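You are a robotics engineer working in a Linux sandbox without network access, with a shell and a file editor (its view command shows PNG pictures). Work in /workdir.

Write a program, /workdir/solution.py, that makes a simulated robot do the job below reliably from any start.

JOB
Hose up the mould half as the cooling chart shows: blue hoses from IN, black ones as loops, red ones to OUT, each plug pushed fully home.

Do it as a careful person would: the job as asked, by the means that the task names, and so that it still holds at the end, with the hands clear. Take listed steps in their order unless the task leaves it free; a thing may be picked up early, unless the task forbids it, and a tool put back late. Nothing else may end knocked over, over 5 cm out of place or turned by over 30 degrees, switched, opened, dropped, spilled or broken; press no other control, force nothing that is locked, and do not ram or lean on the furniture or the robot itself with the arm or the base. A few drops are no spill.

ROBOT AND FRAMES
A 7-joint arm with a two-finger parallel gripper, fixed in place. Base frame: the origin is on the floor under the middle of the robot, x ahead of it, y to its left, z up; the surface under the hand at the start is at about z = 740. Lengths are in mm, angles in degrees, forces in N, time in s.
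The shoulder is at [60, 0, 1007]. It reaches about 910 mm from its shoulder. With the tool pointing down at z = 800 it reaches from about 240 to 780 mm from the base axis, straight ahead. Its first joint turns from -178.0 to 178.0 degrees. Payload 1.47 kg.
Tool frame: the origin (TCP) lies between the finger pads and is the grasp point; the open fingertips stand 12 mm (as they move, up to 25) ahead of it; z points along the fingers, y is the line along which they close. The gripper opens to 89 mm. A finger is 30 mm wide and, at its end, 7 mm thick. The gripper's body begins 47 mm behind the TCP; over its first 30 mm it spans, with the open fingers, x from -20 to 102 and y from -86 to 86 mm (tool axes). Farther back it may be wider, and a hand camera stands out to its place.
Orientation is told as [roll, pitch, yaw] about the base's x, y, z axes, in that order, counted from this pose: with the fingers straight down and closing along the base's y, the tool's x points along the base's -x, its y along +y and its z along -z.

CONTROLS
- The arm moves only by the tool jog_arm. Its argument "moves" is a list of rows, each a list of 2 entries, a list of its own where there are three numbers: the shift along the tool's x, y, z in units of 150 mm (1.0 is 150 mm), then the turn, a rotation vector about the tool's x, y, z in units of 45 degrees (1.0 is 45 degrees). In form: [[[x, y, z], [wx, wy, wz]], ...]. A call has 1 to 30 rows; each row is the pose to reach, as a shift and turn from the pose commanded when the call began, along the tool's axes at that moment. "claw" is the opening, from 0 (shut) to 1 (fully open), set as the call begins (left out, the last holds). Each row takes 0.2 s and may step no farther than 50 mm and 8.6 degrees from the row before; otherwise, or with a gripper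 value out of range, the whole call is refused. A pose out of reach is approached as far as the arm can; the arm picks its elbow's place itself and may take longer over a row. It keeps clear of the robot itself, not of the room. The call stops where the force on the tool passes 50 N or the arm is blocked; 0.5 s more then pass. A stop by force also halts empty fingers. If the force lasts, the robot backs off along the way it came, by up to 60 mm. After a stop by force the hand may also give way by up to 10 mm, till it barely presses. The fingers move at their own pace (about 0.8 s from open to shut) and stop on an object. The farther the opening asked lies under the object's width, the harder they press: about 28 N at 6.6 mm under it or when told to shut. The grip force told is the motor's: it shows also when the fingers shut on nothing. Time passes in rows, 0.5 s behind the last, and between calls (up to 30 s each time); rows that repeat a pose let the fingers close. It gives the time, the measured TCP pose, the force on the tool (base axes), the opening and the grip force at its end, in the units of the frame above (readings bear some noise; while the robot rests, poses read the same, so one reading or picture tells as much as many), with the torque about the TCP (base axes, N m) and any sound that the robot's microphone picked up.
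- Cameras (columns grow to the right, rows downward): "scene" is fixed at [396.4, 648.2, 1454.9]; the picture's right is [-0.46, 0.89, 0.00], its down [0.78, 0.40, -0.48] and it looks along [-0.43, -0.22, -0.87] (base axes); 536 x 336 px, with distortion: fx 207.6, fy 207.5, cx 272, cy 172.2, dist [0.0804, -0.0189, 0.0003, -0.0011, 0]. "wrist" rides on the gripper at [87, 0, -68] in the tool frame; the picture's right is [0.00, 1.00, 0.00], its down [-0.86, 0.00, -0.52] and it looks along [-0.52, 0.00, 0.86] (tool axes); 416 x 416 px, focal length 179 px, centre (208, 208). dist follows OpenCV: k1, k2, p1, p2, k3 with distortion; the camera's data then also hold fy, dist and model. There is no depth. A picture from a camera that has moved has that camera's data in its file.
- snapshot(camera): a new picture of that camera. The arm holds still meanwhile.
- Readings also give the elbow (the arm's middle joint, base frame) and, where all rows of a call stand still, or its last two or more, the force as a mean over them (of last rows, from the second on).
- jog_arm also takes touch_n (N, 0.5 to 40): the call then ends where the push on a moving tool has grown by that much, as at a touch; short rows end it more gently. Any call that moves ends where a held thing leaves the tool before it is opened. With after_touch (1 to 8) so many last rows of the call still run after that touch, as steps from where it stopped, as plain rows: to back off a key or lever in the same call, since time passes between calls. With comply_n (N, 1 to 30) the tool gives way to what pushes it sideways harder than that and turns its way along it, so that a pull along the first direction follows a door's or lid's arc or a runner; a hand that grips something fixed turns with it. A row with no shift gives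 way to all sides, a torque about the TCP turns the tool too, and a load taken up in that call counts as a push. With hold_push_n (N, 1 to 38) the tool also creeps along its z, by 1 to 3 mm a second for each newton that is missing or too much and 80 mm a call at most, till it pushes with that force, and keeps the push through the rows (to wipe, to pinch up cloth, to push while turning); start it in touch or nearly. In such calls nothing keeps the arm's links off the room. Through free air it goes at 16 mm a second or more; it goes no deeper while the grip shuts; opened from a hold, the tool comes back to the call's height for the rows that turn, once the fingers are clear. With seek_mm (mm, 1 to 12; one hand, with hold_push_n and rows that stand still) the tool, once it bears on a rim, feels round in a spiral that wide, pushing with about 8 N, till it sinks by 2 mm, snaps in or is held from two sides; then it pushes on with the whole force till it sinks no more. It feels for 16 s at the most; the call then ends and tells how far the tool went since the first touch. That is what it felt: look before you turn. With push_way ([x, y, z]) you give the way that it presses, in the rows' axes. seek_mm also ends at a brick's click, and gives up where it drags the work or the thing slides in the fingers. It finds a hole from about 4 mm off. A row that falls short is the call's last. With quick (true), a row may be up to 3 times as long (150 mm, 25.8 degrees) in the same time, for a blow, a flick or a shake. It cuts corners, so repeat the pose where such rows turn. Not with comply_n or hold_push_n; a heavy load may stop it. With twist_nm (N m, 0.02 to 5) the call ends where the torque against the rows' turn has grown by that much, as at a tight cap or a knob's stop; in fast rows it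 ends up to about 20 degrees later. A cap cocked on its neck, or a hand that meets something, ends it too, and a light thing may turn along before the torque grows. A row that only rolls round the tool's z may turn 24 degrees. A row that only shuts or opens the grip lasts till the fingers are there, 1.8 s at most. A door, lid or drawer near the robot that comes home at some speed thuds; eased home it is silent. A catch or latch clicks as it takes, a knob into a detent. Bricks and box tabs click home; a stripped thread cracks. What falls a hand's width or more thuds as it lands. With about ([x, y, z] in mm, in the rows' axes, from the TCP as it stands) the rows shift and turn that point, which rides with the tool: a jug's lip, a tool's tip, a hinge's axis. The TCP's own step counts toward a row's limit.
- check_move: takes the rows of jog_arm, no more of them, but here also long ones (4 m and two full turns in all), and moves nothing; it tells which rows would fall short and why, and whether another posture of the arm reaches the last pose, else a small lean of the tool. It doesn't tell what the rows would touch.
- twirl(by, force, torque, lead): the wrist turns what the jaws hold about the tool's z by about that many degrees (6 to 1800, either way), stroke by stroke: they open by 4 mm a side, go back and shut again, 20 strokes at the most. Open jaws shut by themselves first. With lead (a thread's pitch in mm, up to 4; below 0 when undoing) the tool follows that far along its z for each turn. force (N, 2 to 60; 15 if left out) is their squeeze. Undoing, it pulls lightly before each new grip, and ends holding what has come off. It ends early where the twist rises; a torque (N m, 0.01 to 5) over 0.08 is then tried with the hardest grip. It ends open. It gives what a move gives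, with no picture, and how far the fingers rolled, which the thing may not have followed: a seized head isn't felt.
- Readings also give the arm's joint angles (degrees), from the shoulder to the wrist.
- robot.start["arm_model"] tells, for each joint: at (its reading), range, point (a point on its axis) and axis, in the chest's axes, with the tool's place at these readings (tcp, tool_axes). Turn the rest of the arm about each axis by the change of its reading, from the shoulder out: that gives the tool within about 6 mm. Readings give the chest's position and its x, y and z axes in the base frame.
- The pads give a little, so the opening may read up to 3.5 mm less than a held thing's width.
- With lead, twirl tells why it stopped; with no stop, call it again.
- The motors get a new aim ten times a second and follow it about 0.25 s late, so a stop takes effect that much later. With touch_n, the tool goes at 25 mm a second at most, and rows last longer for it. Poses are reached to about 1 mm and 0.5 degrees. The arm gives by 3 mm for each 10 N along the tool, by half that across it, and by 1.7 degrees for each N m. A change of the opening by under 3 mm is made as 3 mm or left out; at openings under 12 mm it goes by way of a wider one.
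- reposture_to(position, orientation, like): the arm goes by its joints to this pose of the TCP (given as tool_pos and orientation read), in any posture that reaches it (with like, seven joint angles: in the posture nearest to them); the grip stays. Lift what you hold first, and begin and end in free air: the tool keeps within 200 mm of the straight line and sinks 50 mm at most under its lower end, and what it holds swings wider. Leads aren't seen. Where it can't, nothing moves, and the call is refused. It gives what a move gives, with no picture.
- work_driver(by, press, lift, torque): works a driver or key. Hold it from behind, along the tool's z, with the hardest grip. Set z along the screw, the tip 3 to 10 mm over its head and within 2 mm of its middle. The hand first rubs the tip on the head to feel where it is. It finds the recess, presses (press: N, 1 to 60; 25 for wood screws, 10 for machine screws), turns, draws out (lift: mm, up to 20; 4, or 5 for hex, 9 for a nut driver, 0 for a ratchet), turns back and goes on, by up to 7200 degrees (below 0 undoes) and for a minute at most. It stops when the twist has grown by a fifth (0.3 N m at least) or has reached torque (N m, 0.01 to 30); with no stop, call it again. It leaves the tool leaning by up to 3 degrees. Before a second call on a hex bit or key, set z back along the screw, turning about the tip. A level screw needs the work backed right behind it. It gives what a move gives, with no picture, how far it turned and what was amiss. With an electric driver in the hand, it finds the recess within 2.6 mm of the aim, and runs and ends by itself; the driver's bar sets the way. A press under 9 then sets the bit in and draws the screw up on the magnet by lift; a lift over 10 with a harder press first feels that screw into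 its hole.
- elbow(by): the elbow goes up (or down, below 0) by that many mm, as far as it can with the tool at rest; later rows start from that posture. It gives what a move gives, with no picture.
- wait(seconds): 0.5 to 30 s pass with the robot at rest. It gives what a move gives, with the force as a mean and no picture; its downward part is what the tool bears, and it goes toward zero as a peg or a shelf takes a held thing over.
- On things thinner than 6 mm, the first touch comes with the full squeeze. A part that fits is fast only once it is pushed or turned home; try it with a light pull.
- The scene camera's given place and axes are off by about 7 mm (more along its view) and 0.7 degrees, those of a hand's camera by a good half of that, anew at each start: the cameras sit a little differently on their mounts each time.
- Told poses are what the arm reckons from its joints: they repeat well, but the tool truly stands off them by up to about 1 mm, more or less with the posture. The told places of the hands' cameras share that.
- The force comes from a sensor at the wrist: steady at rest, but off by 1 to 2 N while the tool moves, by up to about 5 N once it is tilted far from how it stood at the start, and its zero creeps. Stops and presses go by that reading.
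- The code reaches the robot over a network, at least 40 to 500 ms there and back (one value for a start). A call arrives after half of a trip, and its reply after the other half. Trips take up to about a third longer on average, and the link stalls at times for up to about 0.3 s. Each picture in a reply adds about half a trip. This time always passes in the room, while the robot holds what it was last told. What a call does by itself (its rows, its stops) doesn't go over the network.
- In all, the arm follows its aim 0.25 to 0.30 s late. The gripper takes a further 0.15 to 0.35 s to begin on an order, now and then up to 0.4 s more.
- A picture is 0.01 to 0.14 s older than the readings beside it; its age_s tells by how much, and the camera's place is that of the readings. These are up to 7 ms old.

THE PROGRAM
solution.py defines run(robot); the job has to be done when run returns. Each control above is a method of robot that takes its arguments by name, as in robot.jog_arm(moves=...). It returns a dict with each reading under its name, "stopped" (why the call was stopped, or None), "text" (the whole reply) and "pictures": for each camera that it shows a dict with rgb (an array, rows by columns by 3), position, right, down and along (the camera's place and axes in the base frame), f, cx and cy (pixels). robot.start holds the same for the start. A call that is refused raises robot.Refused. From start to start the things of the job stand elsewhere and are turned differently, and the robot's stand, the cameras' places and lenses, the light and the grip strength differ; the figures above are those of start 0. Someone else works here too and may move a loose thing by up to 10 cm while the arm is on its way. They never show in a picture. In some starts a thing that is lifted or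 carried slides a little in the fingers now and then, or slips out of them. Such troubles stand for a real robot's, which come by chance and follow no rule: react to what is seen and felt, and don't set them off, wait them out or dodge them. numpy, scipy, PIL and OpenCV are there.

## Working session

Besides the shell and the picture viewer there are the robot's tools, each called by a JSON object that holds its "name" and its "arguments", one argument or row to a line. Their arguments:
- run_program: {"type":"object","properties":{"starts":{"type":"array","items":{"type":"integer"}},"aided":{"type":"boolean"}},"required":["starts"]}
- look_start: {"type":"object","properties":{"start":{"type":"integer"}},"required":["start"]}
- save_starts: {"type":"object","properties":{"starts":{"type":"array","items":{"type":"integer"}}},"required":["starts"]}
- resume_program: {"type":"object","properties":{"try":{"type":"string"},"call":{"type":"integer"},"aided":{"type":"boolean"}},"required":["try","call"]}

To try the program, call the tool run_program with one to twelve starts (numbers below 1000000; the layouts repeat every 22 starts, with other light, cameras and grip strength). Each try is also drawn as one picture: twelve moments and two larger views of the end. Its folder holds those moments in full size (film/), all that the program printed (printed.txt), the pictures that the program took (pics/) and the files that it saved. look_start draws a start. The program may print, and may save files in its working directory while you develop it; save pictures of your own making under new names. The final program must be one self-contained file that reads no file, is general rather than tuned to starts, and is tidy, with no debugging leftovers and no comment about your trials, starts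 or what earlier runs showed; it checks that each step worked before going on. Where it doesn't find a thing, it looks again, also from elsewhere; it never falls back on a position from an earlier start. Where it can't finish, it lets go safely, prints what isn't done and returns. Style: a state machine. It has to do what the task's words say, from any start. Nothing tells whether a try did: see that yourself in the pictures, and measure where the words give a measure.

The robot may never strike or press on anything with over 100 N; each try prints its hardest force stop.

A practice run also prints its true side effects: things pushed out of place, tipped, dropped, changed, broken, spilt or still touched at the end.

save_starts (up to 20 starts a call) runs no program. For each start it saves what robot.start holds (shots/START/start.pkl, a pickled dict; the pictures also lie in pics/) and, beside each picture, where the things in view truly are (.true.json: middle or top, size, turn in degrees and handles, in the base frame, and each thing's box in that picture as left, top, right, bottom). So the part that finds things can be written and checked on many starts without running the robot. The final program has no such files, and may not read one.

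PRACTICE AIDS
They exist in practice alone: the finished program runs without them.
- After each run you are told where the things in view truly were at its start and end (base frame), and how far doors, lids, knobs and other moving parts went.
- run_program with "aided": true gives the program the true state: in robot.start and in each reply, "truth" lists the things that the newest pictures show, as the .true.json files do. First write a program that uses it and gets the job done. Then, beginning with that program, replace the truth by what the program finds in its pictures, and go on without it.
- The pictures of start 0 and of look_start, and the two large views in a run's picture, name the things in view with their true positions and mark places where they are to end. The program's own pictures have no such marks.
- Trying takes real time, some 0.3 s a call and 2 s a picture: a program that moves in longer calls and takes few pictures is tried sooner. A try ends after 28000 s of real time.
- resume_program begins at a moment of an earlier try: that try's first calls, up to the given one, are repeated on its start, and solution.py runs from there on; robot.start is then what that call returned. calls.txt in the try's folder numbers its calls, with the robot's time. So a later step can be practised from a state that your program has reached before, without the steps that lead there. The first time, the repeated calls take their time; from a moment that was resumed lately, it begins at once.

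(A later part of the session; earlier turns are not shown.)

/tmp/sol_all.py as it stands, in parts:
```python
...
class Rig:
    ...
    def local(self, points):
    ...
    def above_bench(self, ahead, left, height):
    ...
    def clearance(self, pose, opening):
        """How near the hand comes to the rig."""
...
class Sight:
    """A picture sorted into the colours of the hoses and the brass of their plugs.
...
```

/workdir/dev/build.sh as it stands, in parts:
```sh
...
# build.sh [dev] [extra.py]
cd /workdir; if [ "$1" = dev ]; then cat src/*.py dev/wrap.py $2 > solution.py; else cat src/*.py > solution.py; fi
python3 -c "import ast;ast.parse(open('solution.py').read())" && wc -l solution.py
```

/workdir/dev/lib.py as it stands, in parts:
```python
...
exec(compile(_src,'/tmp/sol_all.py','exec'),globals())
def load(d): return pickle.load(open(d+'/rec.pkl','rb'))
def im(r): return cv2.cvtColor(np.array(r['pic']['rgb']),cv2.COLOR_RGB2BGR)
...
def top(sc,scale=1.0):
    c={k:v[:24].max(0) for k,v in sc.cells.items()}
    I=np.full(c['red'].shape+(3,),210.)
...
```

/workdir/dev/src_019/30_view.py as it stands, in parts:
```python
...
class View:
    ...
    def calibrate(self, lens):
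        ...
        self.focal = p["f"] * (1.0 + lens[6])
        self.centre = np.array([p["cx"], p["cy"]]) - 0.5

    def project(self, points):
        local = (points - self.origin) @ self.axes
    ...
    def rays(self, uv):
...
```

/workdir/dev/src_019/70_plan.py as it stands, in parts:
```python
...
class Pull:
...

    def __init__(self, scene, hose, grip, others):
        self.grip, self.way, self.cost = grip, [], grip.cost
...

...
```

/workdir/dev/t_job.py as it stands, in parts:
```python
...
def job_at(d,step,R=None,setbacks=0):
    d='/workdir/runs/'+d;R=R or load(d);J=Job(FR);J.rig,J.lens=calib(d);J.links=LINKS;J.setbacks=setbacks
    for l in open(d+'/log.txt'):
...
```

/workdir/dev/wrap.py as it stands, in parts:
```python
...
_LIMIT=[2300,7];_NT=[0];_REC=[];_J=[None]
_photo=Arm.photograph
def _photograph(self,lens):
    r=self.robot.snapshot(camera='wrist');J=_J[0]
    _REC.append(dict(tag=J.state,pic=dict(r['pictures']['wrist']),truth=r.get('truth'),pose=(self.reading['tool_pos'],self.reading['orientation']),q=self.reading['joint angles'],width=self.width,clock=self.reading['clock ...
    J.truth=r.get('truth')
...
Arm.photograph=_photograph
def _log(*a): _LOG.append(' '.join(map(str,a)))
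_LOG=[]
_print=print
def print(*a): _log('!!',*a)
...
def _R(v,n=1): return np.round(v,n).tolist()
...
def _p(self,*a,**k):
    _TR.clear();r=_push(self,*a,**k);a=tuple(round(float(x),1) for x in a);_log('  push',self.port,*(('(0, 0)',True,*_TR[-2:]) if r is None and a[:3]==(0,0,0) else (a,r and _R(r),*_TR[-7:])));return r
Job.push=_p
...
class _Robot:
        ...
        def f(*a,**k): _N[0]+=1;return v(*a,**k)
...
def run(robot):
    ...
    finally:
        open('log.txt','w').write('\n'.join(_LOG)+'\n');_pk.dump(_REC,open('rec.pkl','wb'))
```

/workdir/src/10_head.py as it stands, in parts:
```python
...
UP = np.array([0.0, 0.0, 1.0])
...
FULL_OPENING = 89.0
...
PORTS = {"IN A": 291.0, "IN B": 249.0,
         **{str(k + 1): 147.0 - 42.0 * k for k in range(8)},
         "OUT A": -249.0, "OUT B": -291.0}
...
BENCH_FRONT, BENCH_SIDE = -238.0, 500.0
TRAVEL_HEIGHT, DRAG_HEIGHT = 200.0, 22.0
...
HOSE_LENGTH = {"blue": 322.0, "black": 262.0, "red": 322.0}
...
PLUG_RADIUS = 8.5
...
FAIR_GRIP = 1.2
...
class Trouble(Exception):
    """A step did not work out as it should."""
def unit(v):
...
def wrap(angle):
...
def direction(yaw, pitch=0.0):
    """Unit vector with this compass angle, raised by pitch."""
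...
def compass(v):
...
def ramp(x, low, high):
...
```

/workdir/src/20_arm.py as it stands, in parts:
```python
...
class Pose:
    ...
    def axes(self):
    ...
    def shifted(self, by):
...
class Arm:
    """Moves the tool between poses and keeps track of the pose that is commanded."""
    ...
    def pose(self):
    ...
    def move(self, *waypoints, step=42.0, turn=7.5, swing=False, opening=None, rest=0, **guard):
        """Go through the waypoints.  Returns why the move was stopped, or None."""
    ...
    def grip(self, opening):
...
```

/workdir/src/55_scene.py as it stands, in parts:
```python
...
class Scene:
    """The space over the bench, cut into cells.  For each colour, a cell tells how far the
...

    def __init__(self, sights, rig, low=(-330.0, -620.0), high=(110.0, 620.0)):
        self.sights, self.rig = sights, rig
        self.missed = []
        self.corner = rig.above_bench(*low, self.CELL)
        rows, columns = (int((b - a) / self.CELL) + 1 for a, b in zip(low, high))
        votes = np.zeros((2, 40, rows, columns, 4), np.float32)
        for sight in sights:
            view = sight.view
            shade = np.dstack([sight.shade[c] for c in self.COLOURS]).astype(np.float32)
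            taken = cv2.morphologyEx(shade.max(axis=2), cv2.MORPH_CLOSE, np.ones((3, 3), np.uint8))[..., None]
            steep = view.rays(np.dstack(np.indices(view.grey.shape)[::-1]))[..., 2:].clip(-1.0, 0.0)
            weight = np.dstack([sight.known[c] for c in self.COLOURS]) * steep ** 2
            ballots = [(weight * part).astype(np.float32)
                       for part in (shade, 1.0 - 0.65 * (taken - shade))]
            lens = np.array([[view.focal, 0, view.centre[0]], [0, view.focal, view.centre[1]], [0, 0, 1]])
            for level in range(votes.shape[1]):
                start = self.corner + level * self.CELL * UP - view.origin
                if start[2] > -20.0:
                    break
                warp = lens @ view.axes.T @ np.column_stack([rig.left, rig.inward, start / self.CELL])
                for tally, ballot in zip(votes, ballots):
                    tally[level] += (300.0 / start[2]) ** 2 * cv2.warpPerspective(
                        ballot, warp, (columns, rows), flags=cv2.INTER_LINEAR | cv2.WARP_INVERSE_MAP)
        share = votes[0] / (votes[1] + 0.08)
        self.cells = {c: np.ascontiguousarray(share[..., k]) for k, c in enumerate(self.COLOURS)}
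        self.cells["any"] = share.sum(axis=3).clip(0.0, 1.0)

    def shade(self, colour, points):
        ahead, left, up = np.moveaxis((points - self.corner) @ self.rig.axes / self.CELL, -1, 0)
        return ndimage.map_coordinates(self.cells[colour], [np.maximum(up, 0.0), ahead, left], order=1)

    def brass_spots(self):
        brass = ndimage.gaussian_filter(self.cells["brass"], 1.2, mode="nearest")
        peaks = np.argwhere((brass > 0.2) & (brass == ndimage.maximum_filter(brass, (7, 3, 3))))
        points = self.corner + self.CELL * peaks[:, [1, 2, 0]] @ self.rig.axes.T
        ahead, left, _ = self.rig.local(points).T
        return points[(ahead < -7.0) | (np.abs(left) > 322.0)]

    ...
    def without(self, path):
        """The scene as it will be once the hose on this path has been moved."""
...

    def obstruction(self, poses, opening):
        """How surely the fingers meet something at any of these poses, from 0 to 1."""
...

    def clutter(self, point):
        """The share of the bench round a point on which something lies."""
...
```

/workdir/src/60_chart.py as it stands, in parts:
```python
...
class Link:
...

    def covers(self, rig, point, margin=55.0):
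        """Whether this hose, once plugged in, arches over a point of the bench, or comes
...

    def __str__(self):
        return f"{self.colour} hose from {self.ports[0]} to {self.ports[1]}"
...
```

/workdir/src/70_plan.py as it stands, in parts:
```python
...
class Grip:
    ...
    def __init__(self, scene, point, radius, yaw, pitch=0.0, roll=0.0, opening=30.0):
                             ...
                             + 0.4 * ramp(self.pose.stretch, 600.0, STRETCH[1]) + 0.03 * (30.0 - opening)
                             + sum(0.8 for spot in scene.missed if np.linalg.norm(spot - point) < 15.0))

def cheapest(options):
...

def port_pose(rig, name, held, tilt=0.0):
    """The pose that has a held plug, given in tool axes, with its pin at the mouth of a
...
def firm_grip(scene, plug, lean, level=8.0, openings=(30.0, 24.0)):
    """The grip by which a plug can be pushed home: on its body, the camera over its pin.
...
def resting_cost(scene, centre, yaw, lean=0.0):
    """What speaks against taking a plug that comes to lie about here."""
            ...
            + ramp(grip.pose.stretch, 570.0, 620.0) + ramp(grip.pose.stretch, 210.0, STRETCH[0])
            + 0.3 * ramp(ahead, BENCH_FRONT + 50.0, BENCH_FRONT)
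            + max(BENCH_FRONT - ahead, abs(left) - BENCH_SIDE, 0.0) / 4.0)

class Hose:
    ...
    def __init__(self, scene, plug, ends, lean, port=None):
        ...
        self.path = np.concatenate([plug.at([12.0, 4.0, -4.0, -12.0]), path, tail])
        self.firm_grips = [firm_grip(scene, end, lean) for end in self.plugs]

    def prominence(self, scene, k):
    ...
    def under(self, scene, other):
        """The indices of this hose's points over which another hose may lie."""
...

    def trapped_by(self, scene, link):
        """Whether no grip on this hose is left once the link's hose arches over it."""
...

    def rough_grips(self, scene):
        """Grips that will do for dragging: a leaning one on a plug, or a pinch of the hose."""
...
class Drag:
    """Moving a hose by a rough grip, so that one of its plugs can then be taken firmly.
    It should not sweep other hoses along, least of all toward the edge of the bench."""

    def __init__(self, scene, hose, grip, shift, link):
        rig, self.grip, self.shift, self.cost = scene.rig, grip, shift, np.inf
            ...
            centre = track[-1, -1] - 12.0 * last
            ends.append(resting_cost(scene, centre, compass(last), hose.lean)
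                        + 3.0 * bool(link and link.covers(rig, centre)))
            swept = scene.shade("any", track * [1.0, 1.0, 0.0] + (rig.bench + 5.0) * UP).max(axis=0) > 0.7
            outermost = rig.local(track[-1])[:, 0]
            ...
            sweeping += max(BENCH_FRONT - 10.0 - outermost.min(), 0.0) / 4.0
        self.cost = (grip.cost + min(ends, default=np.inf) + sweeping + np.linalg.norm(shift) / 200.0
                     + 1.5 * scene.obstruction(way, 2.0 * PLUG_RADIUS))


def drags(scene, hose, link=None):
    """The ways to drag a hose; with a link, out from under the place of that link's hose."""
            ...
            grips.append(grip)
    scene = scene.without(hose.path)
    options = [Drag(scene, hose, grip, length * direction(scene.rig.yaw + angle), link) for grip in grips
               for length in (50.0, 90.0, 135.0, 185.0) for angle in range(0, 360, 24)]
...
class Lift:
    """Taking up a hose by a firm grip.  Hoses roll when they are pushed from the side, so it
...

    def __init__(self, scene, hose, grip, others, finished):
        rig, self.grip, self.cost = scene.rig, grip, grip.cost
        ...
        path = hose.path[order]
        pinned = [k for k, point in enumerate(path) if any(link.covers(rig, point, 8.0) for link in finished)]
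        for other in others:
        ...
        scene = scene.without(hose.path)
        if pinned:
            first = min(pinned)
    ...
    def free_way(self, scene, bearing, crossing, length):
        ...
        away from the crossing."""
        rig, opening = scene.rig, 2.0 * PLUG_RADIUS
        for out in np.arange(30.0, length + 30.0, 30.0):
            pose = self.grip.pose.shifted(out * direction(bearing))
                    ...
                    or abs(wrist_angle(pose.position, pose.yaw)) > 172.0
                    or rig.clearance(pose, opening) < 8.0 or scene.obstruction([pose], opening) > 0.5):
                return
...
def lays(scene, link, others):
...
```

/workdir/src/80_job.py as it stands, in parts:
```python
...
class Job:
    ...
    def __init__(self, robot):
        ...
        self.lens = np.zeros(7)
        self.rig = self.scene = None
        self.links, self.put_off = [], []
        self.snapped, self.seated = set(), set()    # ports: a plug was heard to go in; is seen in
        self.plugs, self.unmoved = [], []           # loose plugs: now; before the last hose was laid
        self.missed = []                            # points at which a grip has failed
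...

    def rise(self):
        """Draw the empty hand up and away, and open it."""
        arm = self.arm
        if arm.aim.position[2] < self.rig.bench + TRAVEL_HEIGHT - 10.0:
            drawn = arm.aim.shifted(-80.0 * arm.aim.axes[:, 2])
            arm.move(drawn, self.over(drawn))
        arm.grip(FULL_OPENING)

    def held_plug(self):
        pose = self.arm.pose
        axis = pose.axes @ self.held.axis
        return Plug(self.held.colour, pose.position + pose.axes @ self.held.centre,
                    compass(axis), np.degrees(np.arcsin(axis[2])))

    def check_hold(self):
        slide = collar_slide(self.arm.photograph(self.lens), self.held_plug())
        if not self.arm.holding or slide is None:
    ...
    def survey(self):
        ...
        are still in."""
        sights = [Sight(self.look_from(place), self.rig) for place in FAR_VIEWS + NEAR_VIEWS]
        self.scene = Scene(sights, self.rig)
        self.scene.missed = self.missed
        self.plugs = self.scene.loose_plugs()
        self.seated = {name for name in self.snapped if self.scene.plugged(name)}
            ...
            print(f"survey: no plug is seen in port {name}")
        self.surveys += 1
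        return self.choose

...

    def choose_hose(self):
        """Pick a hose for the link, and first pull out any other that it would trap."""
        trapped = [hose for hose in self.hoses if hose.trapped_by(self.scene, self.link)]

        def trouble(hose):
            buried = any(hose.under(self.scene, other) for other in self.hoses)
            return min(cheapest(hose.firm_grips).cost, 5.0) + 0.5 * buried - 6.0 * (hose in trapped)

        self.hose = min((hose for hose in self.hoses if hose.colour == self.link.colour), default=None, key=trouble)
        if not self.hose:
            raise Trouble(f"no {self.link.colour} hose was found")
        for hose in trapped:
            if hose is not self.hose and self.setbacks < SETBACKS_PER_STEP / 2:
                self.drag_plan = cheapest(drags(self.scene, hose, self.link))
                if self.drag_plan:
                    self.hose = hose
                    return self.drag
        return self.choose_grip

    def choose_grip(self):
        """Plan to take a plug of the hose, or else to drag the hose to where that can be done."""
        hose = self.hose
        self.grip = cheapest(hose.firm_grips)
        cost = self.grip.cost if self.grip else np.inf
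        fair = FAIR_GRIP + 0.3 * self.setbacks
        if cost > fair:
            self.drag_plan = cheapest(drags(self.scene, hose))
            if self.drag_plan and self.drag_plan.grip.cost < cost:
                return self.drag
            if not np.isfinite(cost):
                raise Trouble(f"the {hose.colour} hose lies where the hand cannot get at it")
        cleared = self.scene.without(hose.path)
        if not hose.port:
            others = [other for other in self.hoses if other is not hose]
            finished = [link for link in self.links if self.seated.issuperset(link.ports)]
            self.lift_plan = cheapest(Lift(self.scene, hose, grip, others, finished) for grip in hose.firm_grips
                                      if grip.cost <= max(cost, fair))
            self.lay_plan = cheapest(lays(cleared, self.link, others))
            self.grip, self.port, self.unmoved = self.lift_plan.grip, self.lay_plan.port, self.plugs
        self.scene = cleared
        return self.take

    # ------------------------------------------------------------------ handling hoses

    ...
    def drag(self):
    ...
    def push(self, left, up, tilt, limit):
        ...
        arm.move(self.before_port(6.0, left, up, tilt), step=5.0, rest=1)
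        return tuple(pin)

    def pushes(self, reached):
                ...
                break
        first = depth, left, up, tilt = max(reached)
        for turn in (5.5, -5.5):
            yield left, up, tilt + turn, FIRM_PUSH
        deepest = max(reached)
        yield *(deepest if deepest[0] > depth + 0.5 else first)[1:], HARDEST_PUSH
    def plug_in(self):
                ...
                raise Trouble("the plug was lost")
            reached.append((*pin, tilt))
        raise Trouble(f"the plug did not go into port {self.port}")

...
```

View /workdir/dev/b.png

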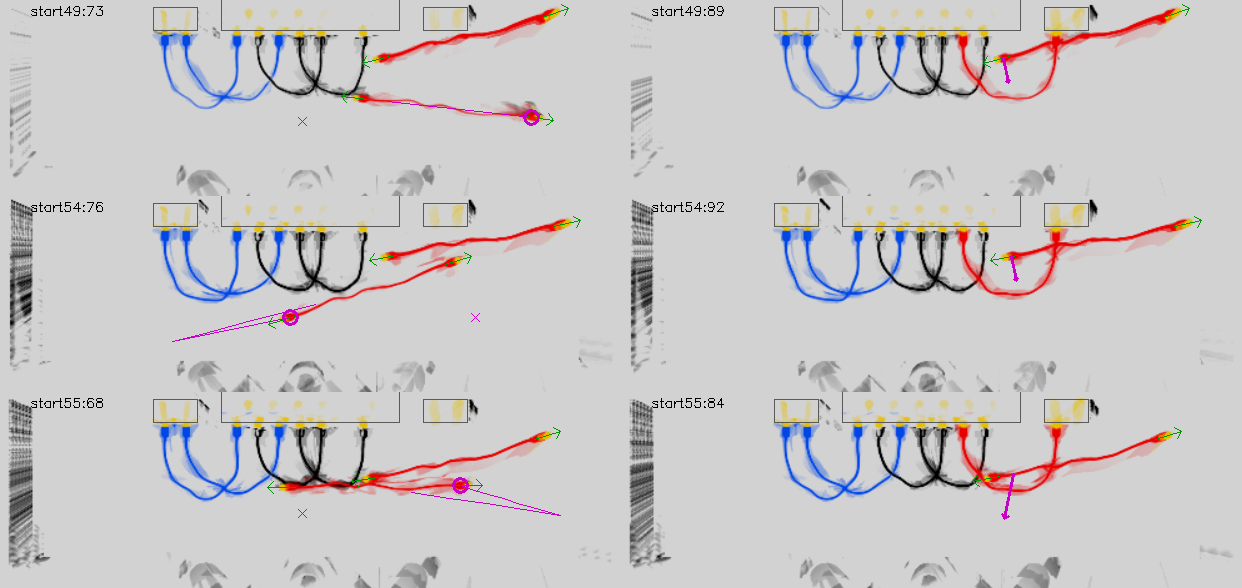

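```bash
cd /workdir && python3 - <<'E'
def sub(f,a,b,n=1):
    s=open(f).read();assert s.count(a)==n,(f,a,s.count(a));open(f,'w').write(s.replace(a,b))
def between(f,a,b,new):
    s=open(f).read();i=s.index(a);j=s.index(b,i);open(f,'w').write(s[:i]+new+s[j:])
H,A,S,C,P,J=('src/'+x for x in('10_head.py','20_arm.py','55_scene.py','60_chart.py','70_plan.py','80_job.py'))
between(C,'    def covers','    def __str__','''    def distance(self, rig, point):
        """How far a point of the bench lies outside the loop that this hose makes when it is
        plugged in; below zero for a point inside it."""
        ahead, left, _ = rig.local(point)
        low, high = sorted(PORTS[name] for name in self.ports)
        offset = np.abs([min(ahead, -1.0), left - (low + high) / 2])
        size = [0.5 * HOSE_LENGTH[self.colour] - 0.2 * (high - low) + 27.0, (high - low) / 2]
        return np.hypot(*offset) * (1.0 - 1.0 / np.linalg.norm(offset / size, 2.6))

''')
between(S,'    def __init__(self, sights, rig, low','    def brass_spots','''    def __init__(self, sights, rig, low=(-330.0, -620.0), high=(110.0, 620.0)):
        self.sights, self.rig = sights, rig
        self.missed = []            # points at which a grip has failed
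        self.loops = []             # the links whose hoses arch over the bench
        self.corner = rig.above_bench(*low, self.CELL)
        rows, columns = (int((b - a) / self.CELL) + 1 for a, b in zip(low, high))
        ballots = [self.ballots(sight) for sight in sights]
        cells = np.zeros((5, 40, rows, columns), np.uint8)
        for level in range(cells.shape[1]):
            votes = np.zeros((2, rows, columns, 4), np.float32)
            for view, pair in zip((sight.view for sight in sights), ballots):
                start = self.corner + level * self.CELL * UP - view.origin
                if start[2] < -20.0:
                    warp = view.matrix @ np.column_stack([rig.left, rig.inward, start / self.CELL])
                    for tally, ballot in zip(votes, pair):
                        tally += (300.0 / start[2]) ** 2 * cv2.warpPerspective(
                            ballot, warp, (columns, rows), flags=cv2.INTER_LINEAR | cv2.WARP_INVERSE_MAP)
            share = np.moveaxis(votes[0] / (votes[1] + 0.08), 2, 0)
            cells[:, level] = 255.0 * np.clip([*share, share.sum(axis=0)], 0.0, 1.0) + 0.5
        self.cells = dict(zip((*self.COLOURS, "any"), cells))

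    def ballots(self, sight):
        """For each pixel and colour, its vote for that colour and its whole weight."""
        view = sight.view
        shade = np.dstack([sight.shade[colour] for colour in self.COLOURS]).astype(np.float32)
        taken = cv2.morphologyEx(shade.max(axis=2), cv2.MORPH_CLOSE, np.ones((3, 3), np.uint8))[..., None]
        steep = view.rays(np.dstack(np.indices(view.grey.shape)[::-1]))[..., 2:].clip(-1.0, 0.0)
        weight = np.dstack([sight.known[colour] for colour in self.COLOURS]) * steep ** 2
        return [(weight * part).astype(np.float32) for part in (shade, 1.0 - 0.65 * (taken - shade))]

    def shade(self, colour, points):
        ahead, left, up = np.moveaxis((points - self.corner) @ self.rig.axes / self.CELL, -1, 0)
        places = [np.maximum(up, 0.0), ahead, left]
        return ndimage.map_coordinates(self.cells[colour], places, order=1, output=float) / 255.0

''')
sub(S,'ndimage.gaussian_filter(self.cells["brass"], 1.2, mode="nearest")','ndimage.gaussian_filter(self.cells["brass"] / np.float32(255.0), 1.2, mode="nearest")')
between(S,'    def obstruction','    def clutter','''    def with_loop(self, link):
        """The scene as it will be once this link's hose is plugged in."""
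        scene = copy.copy(self)
        scene.loops = self.loops + [link]
        return scene

    def off_loops(self, point):
        """How far a point lies outside all loops."""
        return min((link.distance(self.rig, point) for link in self.loops), default=np.inf)

''')
sub('src/30_view.py','''        self.centre = np.array([p["cx"], p["cy"]]) - 0.5
''','''        self.centre = np.array([p["cx"], p["cy"]]) - 0.5
        self.matrix = np.vstack([np.c_[self.focal * np.eye(2), self.centre], UP]) @ self.axes.T
''')
sub(P,'''                             + sum(0.8 for spot''','''                             + 2.5 * ramp(scene.off_loops(point), 38.0, 5.0)
                             + sum(0.8 for spot''')
sub(P,'''            + 0.3 * ramp(ahead, BENCH_FRONT + 50.0, BENCH_FRONT)
''','''            + 2.0 * ramp(scene.off_loops(grip.point), 50.0, 5.0) + 0.3 * ramp(ahead, BENCH_FRONT + 50.0, BENCH_FRONT)
''')
sub(P,'''        self.firm_grips = [firm_grip(scene, end, lean) for end in self.plugs]
''','')
between(P,'    def trapped_by','    def rough_grips','''    def firm_grips(self, scene):
        return [firm_grip(scene, plug, self.lean) for plug in self.plugs]

    def effort(self, scene):
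        """What speaks against taking this hose up, at once or after a drag."""
        cost = least_cost(self.firm_grips(scene))
        return cost if cost < FAIR_GRIP else min(cost, 0.5 + least_cost(drags(scene, self)), 8.0)

''')
sub(P,'''def port_pose(''','''def least_cost(options):
    return min((option.cost for option in options), default=np.inf)


def port_pose(''')
sub(P,'def __init__(self, scene, hose, grip, shift, link):','def __init__(self, scene, hose, grip, shift, later):')
sub(P,'''            ends.append(resting_cost(scene, centre, compass(last), hose.lean)
                        + 3.0 * bool(link and link.covers(rig, centre)))
''','''            ends.append(resting_cost(later, centre, compass(last), hose.lean))
''')
sub(P,'''        self.cost = (grip.cost + min(ends, default=np.inf) + sweeping + np.linalg.norm(shift) / 200.0
                     + 1.5 * scene.obstruction(way, 2.0 * PLUG_RADIUS))
''','''        brushing = max((ramp(abs(link.distance(rig, pose.position)), 38.0, 22.0)
                        for link in scene.loops for pose in way), default=0.0)
        self.cost = grip.cost + min(ends, default=np.inf) + sweeping + 4.0 * brushing + np.linalg.norm(shift) / 200.0
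''')
sub(P,'''    It should not sweep other hoses along, least of all toward the edge of the bench."""''','''    It should not sweep other hoses along, least of all toward the edge of the bench, and the
    fingers should not brush a loop, which can catch in them."""''')
sub(P,'''    options = [Drag(scene, hose, grip, length * direction(scene.rig.yaw + angle), link) for grip in grips''','''    later = scene.with_loop(link) if link else scene
    options = [Drag(scene, hose, grip, length * direction(scene.rig.yaw + angle), later) for grip in grips''')
sub(P,'def __init__(self, scene, hose, grip, others, finished):','def __init__(self, scene, hose, grip, others):')
sub(P,'if any(link.covers(rig, point, 8.0) for link in finished)]','if scene.off_loops(point) < 8.0]')
sub(P,'''        scene = scene.without(hose.path)
        if pinned:''','''        if pinned:''')
sub(P,'or scene.obstruction([pose], opening) > 0.5)','or scene.off_loops(pose.position) < 32.0)')
sub(P,'''        rig, opening = scene.rig, 2.0 * PLUG_RADIUS
        for out''','''        rig = scene.rig
        for out''')
sub(P,'rig.clearance(pose, opening) < 8.0 or scene.off','rig.clearance(pose, 2.0 * PLUG_RADIUS) < 8.0 or scene.off')

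between(J,'    def rise(self)','    def held_plug','''    def rise(self):
        """Draw the empty hand up and away, and open it.  A hose that has caught on a finger
        is given slack and room to come off."""
        arm, rig = self.arm, self.rig
        for limit in (8.0, 10.0, 14.0, 20.0, 30.0):
            drawn = arm.aim.shifted(-60.0 * arm.aim.axes[:, 2])
            if (arm.aim.position[2] > rig.bench + TRAVEL_HEIGHT - 10.0
                    or not arm.move(drawn, self.over(drawn), touch_n=limit)):
                return arm.grip(FULL_OPENING)
            slack = arm.aim.shifted(18.0 * unit(arm.force * [1.0, 1.0, 0.0]) - 12.0 * UP)
            if rig.clearance(slack, FULL_OPENING) > 3.0 and slack.position[2] > rig.bench + 60.0:
                arm.move(slack, step=10.0, touch_n=8.0)
                arm.grip(FULL_OPENING)
        raise Trouble("the hand is caught")

''')
sub(J,'''        sights = [Sight(self.look_from(place), self.rig) for place in FAR_VIEWS + NEAR_VIEWS]
        self.scene = Scene(sights, self.rig)
        self.scene.missed = self.missed
''','''        self.scene = None
        sights = [Sight(self.look_from(place), self.rig) for place in FAR_VIEWS + NEAR_VIEWS]
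        self.scene = Scene(sights, self.rig)
''')
sub(J,'''        self.surveys += 1
''','''        self.scene.loops = [link for link in self.links if link not in self.open_links()]
        self.scene.missed = self.missed
        self.surveys += 1
''')
between(J,'    def choose_hose','    # ------------------------------------------------------------------ handling','''    def choose_hose(self):
        """Pick a hose for the link, minding how hard its loop will make it to get at the others.
        One that it would trap is first dragged out of its way."""
        scene, later = self.scene, self.scene.with_loop(self.link)
        fitting = [hose for hose in self.hoses if hose.colour == self.link.colour]
        if not fitting:
            raise Trouble(f"no {self.link.colour} hose was found")

        def burden(hose):
            cleared = later.without(hose.path)
            return (1.2 * hose.effort(scene) + 0.5 * any(hose.under(scene, other) for other in self.hoses)
                    + sum(other.effort(cleared) for other in fitting if other is not hose))

        self.hose = min(fitting, key=burden)
        later = later.without(self.hose.path)
        for hose in self.hoses:
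            covered = min(self.link.distance(self.rig, point) for point in hose.path) < 30.0
            if covered and hose is not self.hose and self.setbacks < SETBACKS_PER_STEP / 2:
                effort = hose.effort(later)
                self.drag_plan = cheapest(drags(scene, hose, self.link)) if effort > 4.0 else None
                if self.drag_plan and self.drag_plan.cost < effort - 1.0:
                    self.hose = hose
                    return self.drag
        return self.choose_grip

    def choose_grip(self):
        """Plan to take a plug of the hose, or else to drag the hose to where that can be done."""
        scene, hose = self.scene, self.hose
        grips = hose.firm_grips(scene)
        cost, fair = least_cost(grips), FAIR_GRIP + 0.3 * self.setbacks
        if cost > fair:
            self.drag_plan = cheapest(drags(scene, hose))
            if self.drag_plan and self.drag_plan.grip.cost < cost and self.drag_plan.cost < cost + 2.0:
                return self.drag
            if not np.isfinite(cost):
                raise Trouble(f"the {hose.colour} hose lies where the hand cannot get at it")
        self.grip, self.scene = cheapest(grips), scene.without(hose.path)
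        if not hose.port:
            others = [other for other in self.hoses if other is not hose]
            self.lift_plan = cheapest(Lift(scene, hose, grip, others) for grip in grips if grip.cost <= max(cost, fair))
            self.lay_plan = cheapest(lays(self.scene, self.link, others))
            self.grip, self.port, self.unmoved = self.lift_plan.grip, self.lay_plan.port, self.plugs
        return self.take

''')
sub(J,'''        first = depth, left, up, tilt = max(reached)
        for turn in (5.5, -5.5):
            yield left, up, tilt + turn, FIRM_PUSH
''','''        first = depth, left, up, tilt = max(reached)
        for turn in np.copysign(5.5, up) * np.array([1.0, -1.0]):
            yield left, up, tilt + turn, FIRM_PUSH
''')
sub(J,'''            reached.append((*pin, tilt))
''','''            reached.append((pin[0], (left + pin[1]) / 2, (up + pin[2]) / 2, tilt))
''')
sub(J,"        return tuple(pin)\n","        return pin\n")
W='dev/wrap.py'
sub(W,"_REC.append(dict(","_rec(dict(")
sub(W,"_photo=Arm.photograph\n","def _rec(d):\n    _REC.append(0)\n    with open('rec.pkl','ab') as f: _pk.dump(d,f)\n")
sub(W,";_pk.dump(_REC,open('rec.pkl','wb'))","")
sub(W,"def _log(*a): _LOG.append(' '.join(map(str,a)))","def _log(*a):\n    with open('log.txt','a') as f: f.write(' '.join(map(str,a))+'\\n')")
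sub(W,"        open('log.txt','w').write('\\n'.join(_LOG)+'\\n')","        import resource;_log('mem',resource.getrusage(0).ru_maxrss//1024)")
sub(W,"(a,r and _R(r),","(a,r is not None and _R(r),")
sub('dev/lib.py',"def load(d): return pickle.load(open(d+'/rec.pkl','rb'))","""def load(d,step=None):
    R=[]
    with open(d+'/rec.pkl','rb') as f:
        while f.peek(1):
            x=pickle.load(f);R+=[r for r in (x if isinstance(x,list) else [x]) if step is None or r['step']==step]
    return R""")
sub('dev/lib.py',"c={k:v[:24].max(0) for","c={k:v[:24].max(0)/255 for")
sub('dev/t_job.py',"R=R or load(d);J","R=R or load(d,step);J")
E
sed -i 's/for k in 49//' /dev/null; time python3 dev/t_job.py 024_start49:73 024_start49:89 024_start54:76 024_start54:92 024_start55:68 024_start55:84 024_start49:57 024_start54:60 024_start54:7 024_start49:4 2>&1 | tail -12
```

```text
024_start49:73 ('6', 'OUT A') drag red [-55, -143] [-49. -10.] c 1.0 1.5 o26.0
024_start49:89 ('8', 'OUT B') drag red [5, -395] [-181.   38.] c 1.5 2.5 o20.0
024_start54:76 ('6', 'OUT A') take red [-181, 41] c 0.0 > 6 lift 0.0 pull 0 lay 0.1
024_start54:92 ('8', 'OUT B') drag red [-23, -386] [-181.   38.] c 0.8 1.7 o20.0
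024_start55:68 ('6', 'OUT A') take red [-126, -299] c 0.3 > OUT A lift 0.3 pull 6 lay 0.1
024_start55:84 ('8', 'OUT B') drag red [-64, -366] [-109.   79.] c 0.7 1.4 o20.0
024_start49:57 ('4', '7') take black [-202, -278] c 0.1 > 7 lift 0.1 pull 0 lay 0.0
024_start54:60 ('4', '7') take black [-241, 56] c 0.3 > 4 lift 0.3 pull 6 lay 0.0
024_start54:7 ('IN A', '1') take blue [-120, 13] c 0.0 > 1 lift 0.0 pull 0 lay 0.2
024_start49:4 ('IN A', '1') take blue [-83, 17] c 0.0 > IN A lift 0.0 pull 0 lay 0.1sed: couldn't edit /dev/null: not a regular file

real	0m47.889s
user	1m15.614s
sys	0m1.106s
```

View /workdir/dev/b.png

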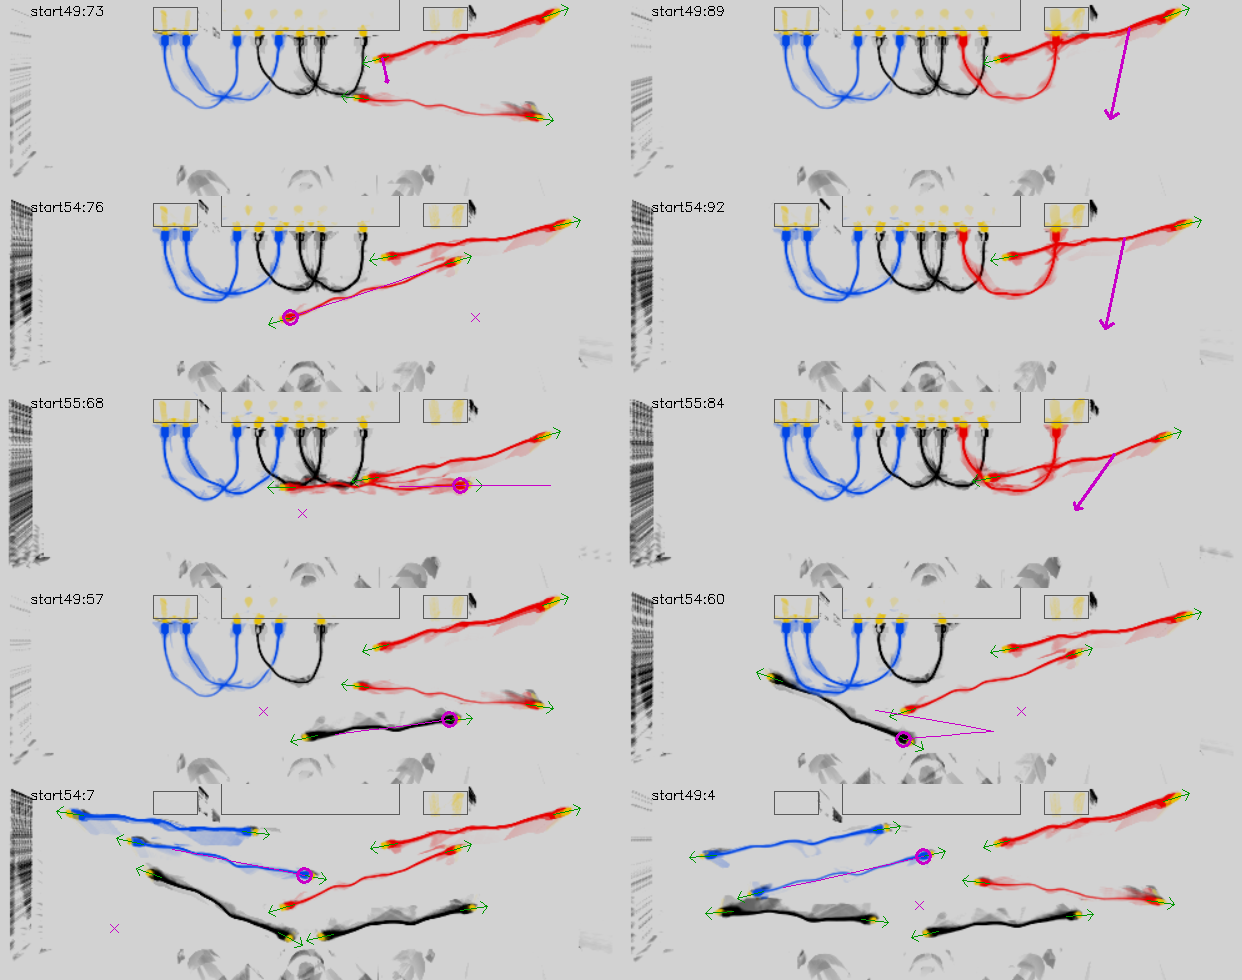

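```bash
cd /workdir && ls && ls src dev && wc -l src/*.py && cat dev/build.sh
```

```text
dev
pics
runs
shots
solution.py
src
start0
dev:
a.png
b.png
b_2.png
b_7.png
ba0.pkl
ba0.py
base.py
build.sh
c0.png
c11.png
collect_main.py
e1.py
e2.py
kin.py
lg.sh
lib.py
mk.sh
mk_takes.py
mont.py
paths0.pkl
paths1.pkl
paths10.pkl
paths11.pkl
paths12.pkl
paths13.pkl
paths14.pkl
paths15.pkl
paths16.pkl
paths17.pkl
paths18.pkl
paths19.pkl
paths2.pkl
paths20.pkl
paths21.pkl
paths3.pkl
paths4.pkl
paths5.pkl
paths6.pkl
paths7.pkl
paths8.pkl
paths9.pkl
pk.py
replay.py
s.png
s0.png
s11.png
s16.png
s8.png
show.py
sol_019.py
sol_024.py
src_019
sum.py
t1.py
t_cross.py
t_inhand.py
t_job.py
t_land.py
t_pitch.py
t_plan.py
t_plan2.py
t_plugs.py
t_scene.py
t_trace.py
t_zoom.py
takes019.pkl
w.png
wrap.py
x1.py
x2.py
x3.py
x4.py
xlib.py

src:
10_head.py
20_arm.py
25_hand.py
30_view.py
40_rig.py
50_plugs.py
55_scene.py
60_chart.py
70_plan.py
80_job.py
   87 src/10_head.py
  181 src/20_arm.py
   31 src/25_hand.py
   57 src/30_view.py
  192 src/40_rig.py
  144 src/50_plugs.py
  194 src/55_scene.py
   94 src/60_chart.py
  291 src/70_plan.py
  440 src/80_job.py
 1711 total
#!/bin/bash
# build.sh [dev] [extra.py]
cd /workdir; if [ "$1" = dev ]; then cat src/*.py dev/wrap.py $2 > solution.py; else cat src/*.py > solution.py; fi
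python3 -c "import ast;ast.parse(open('solution.py').read())" && wc -l solution.py
```

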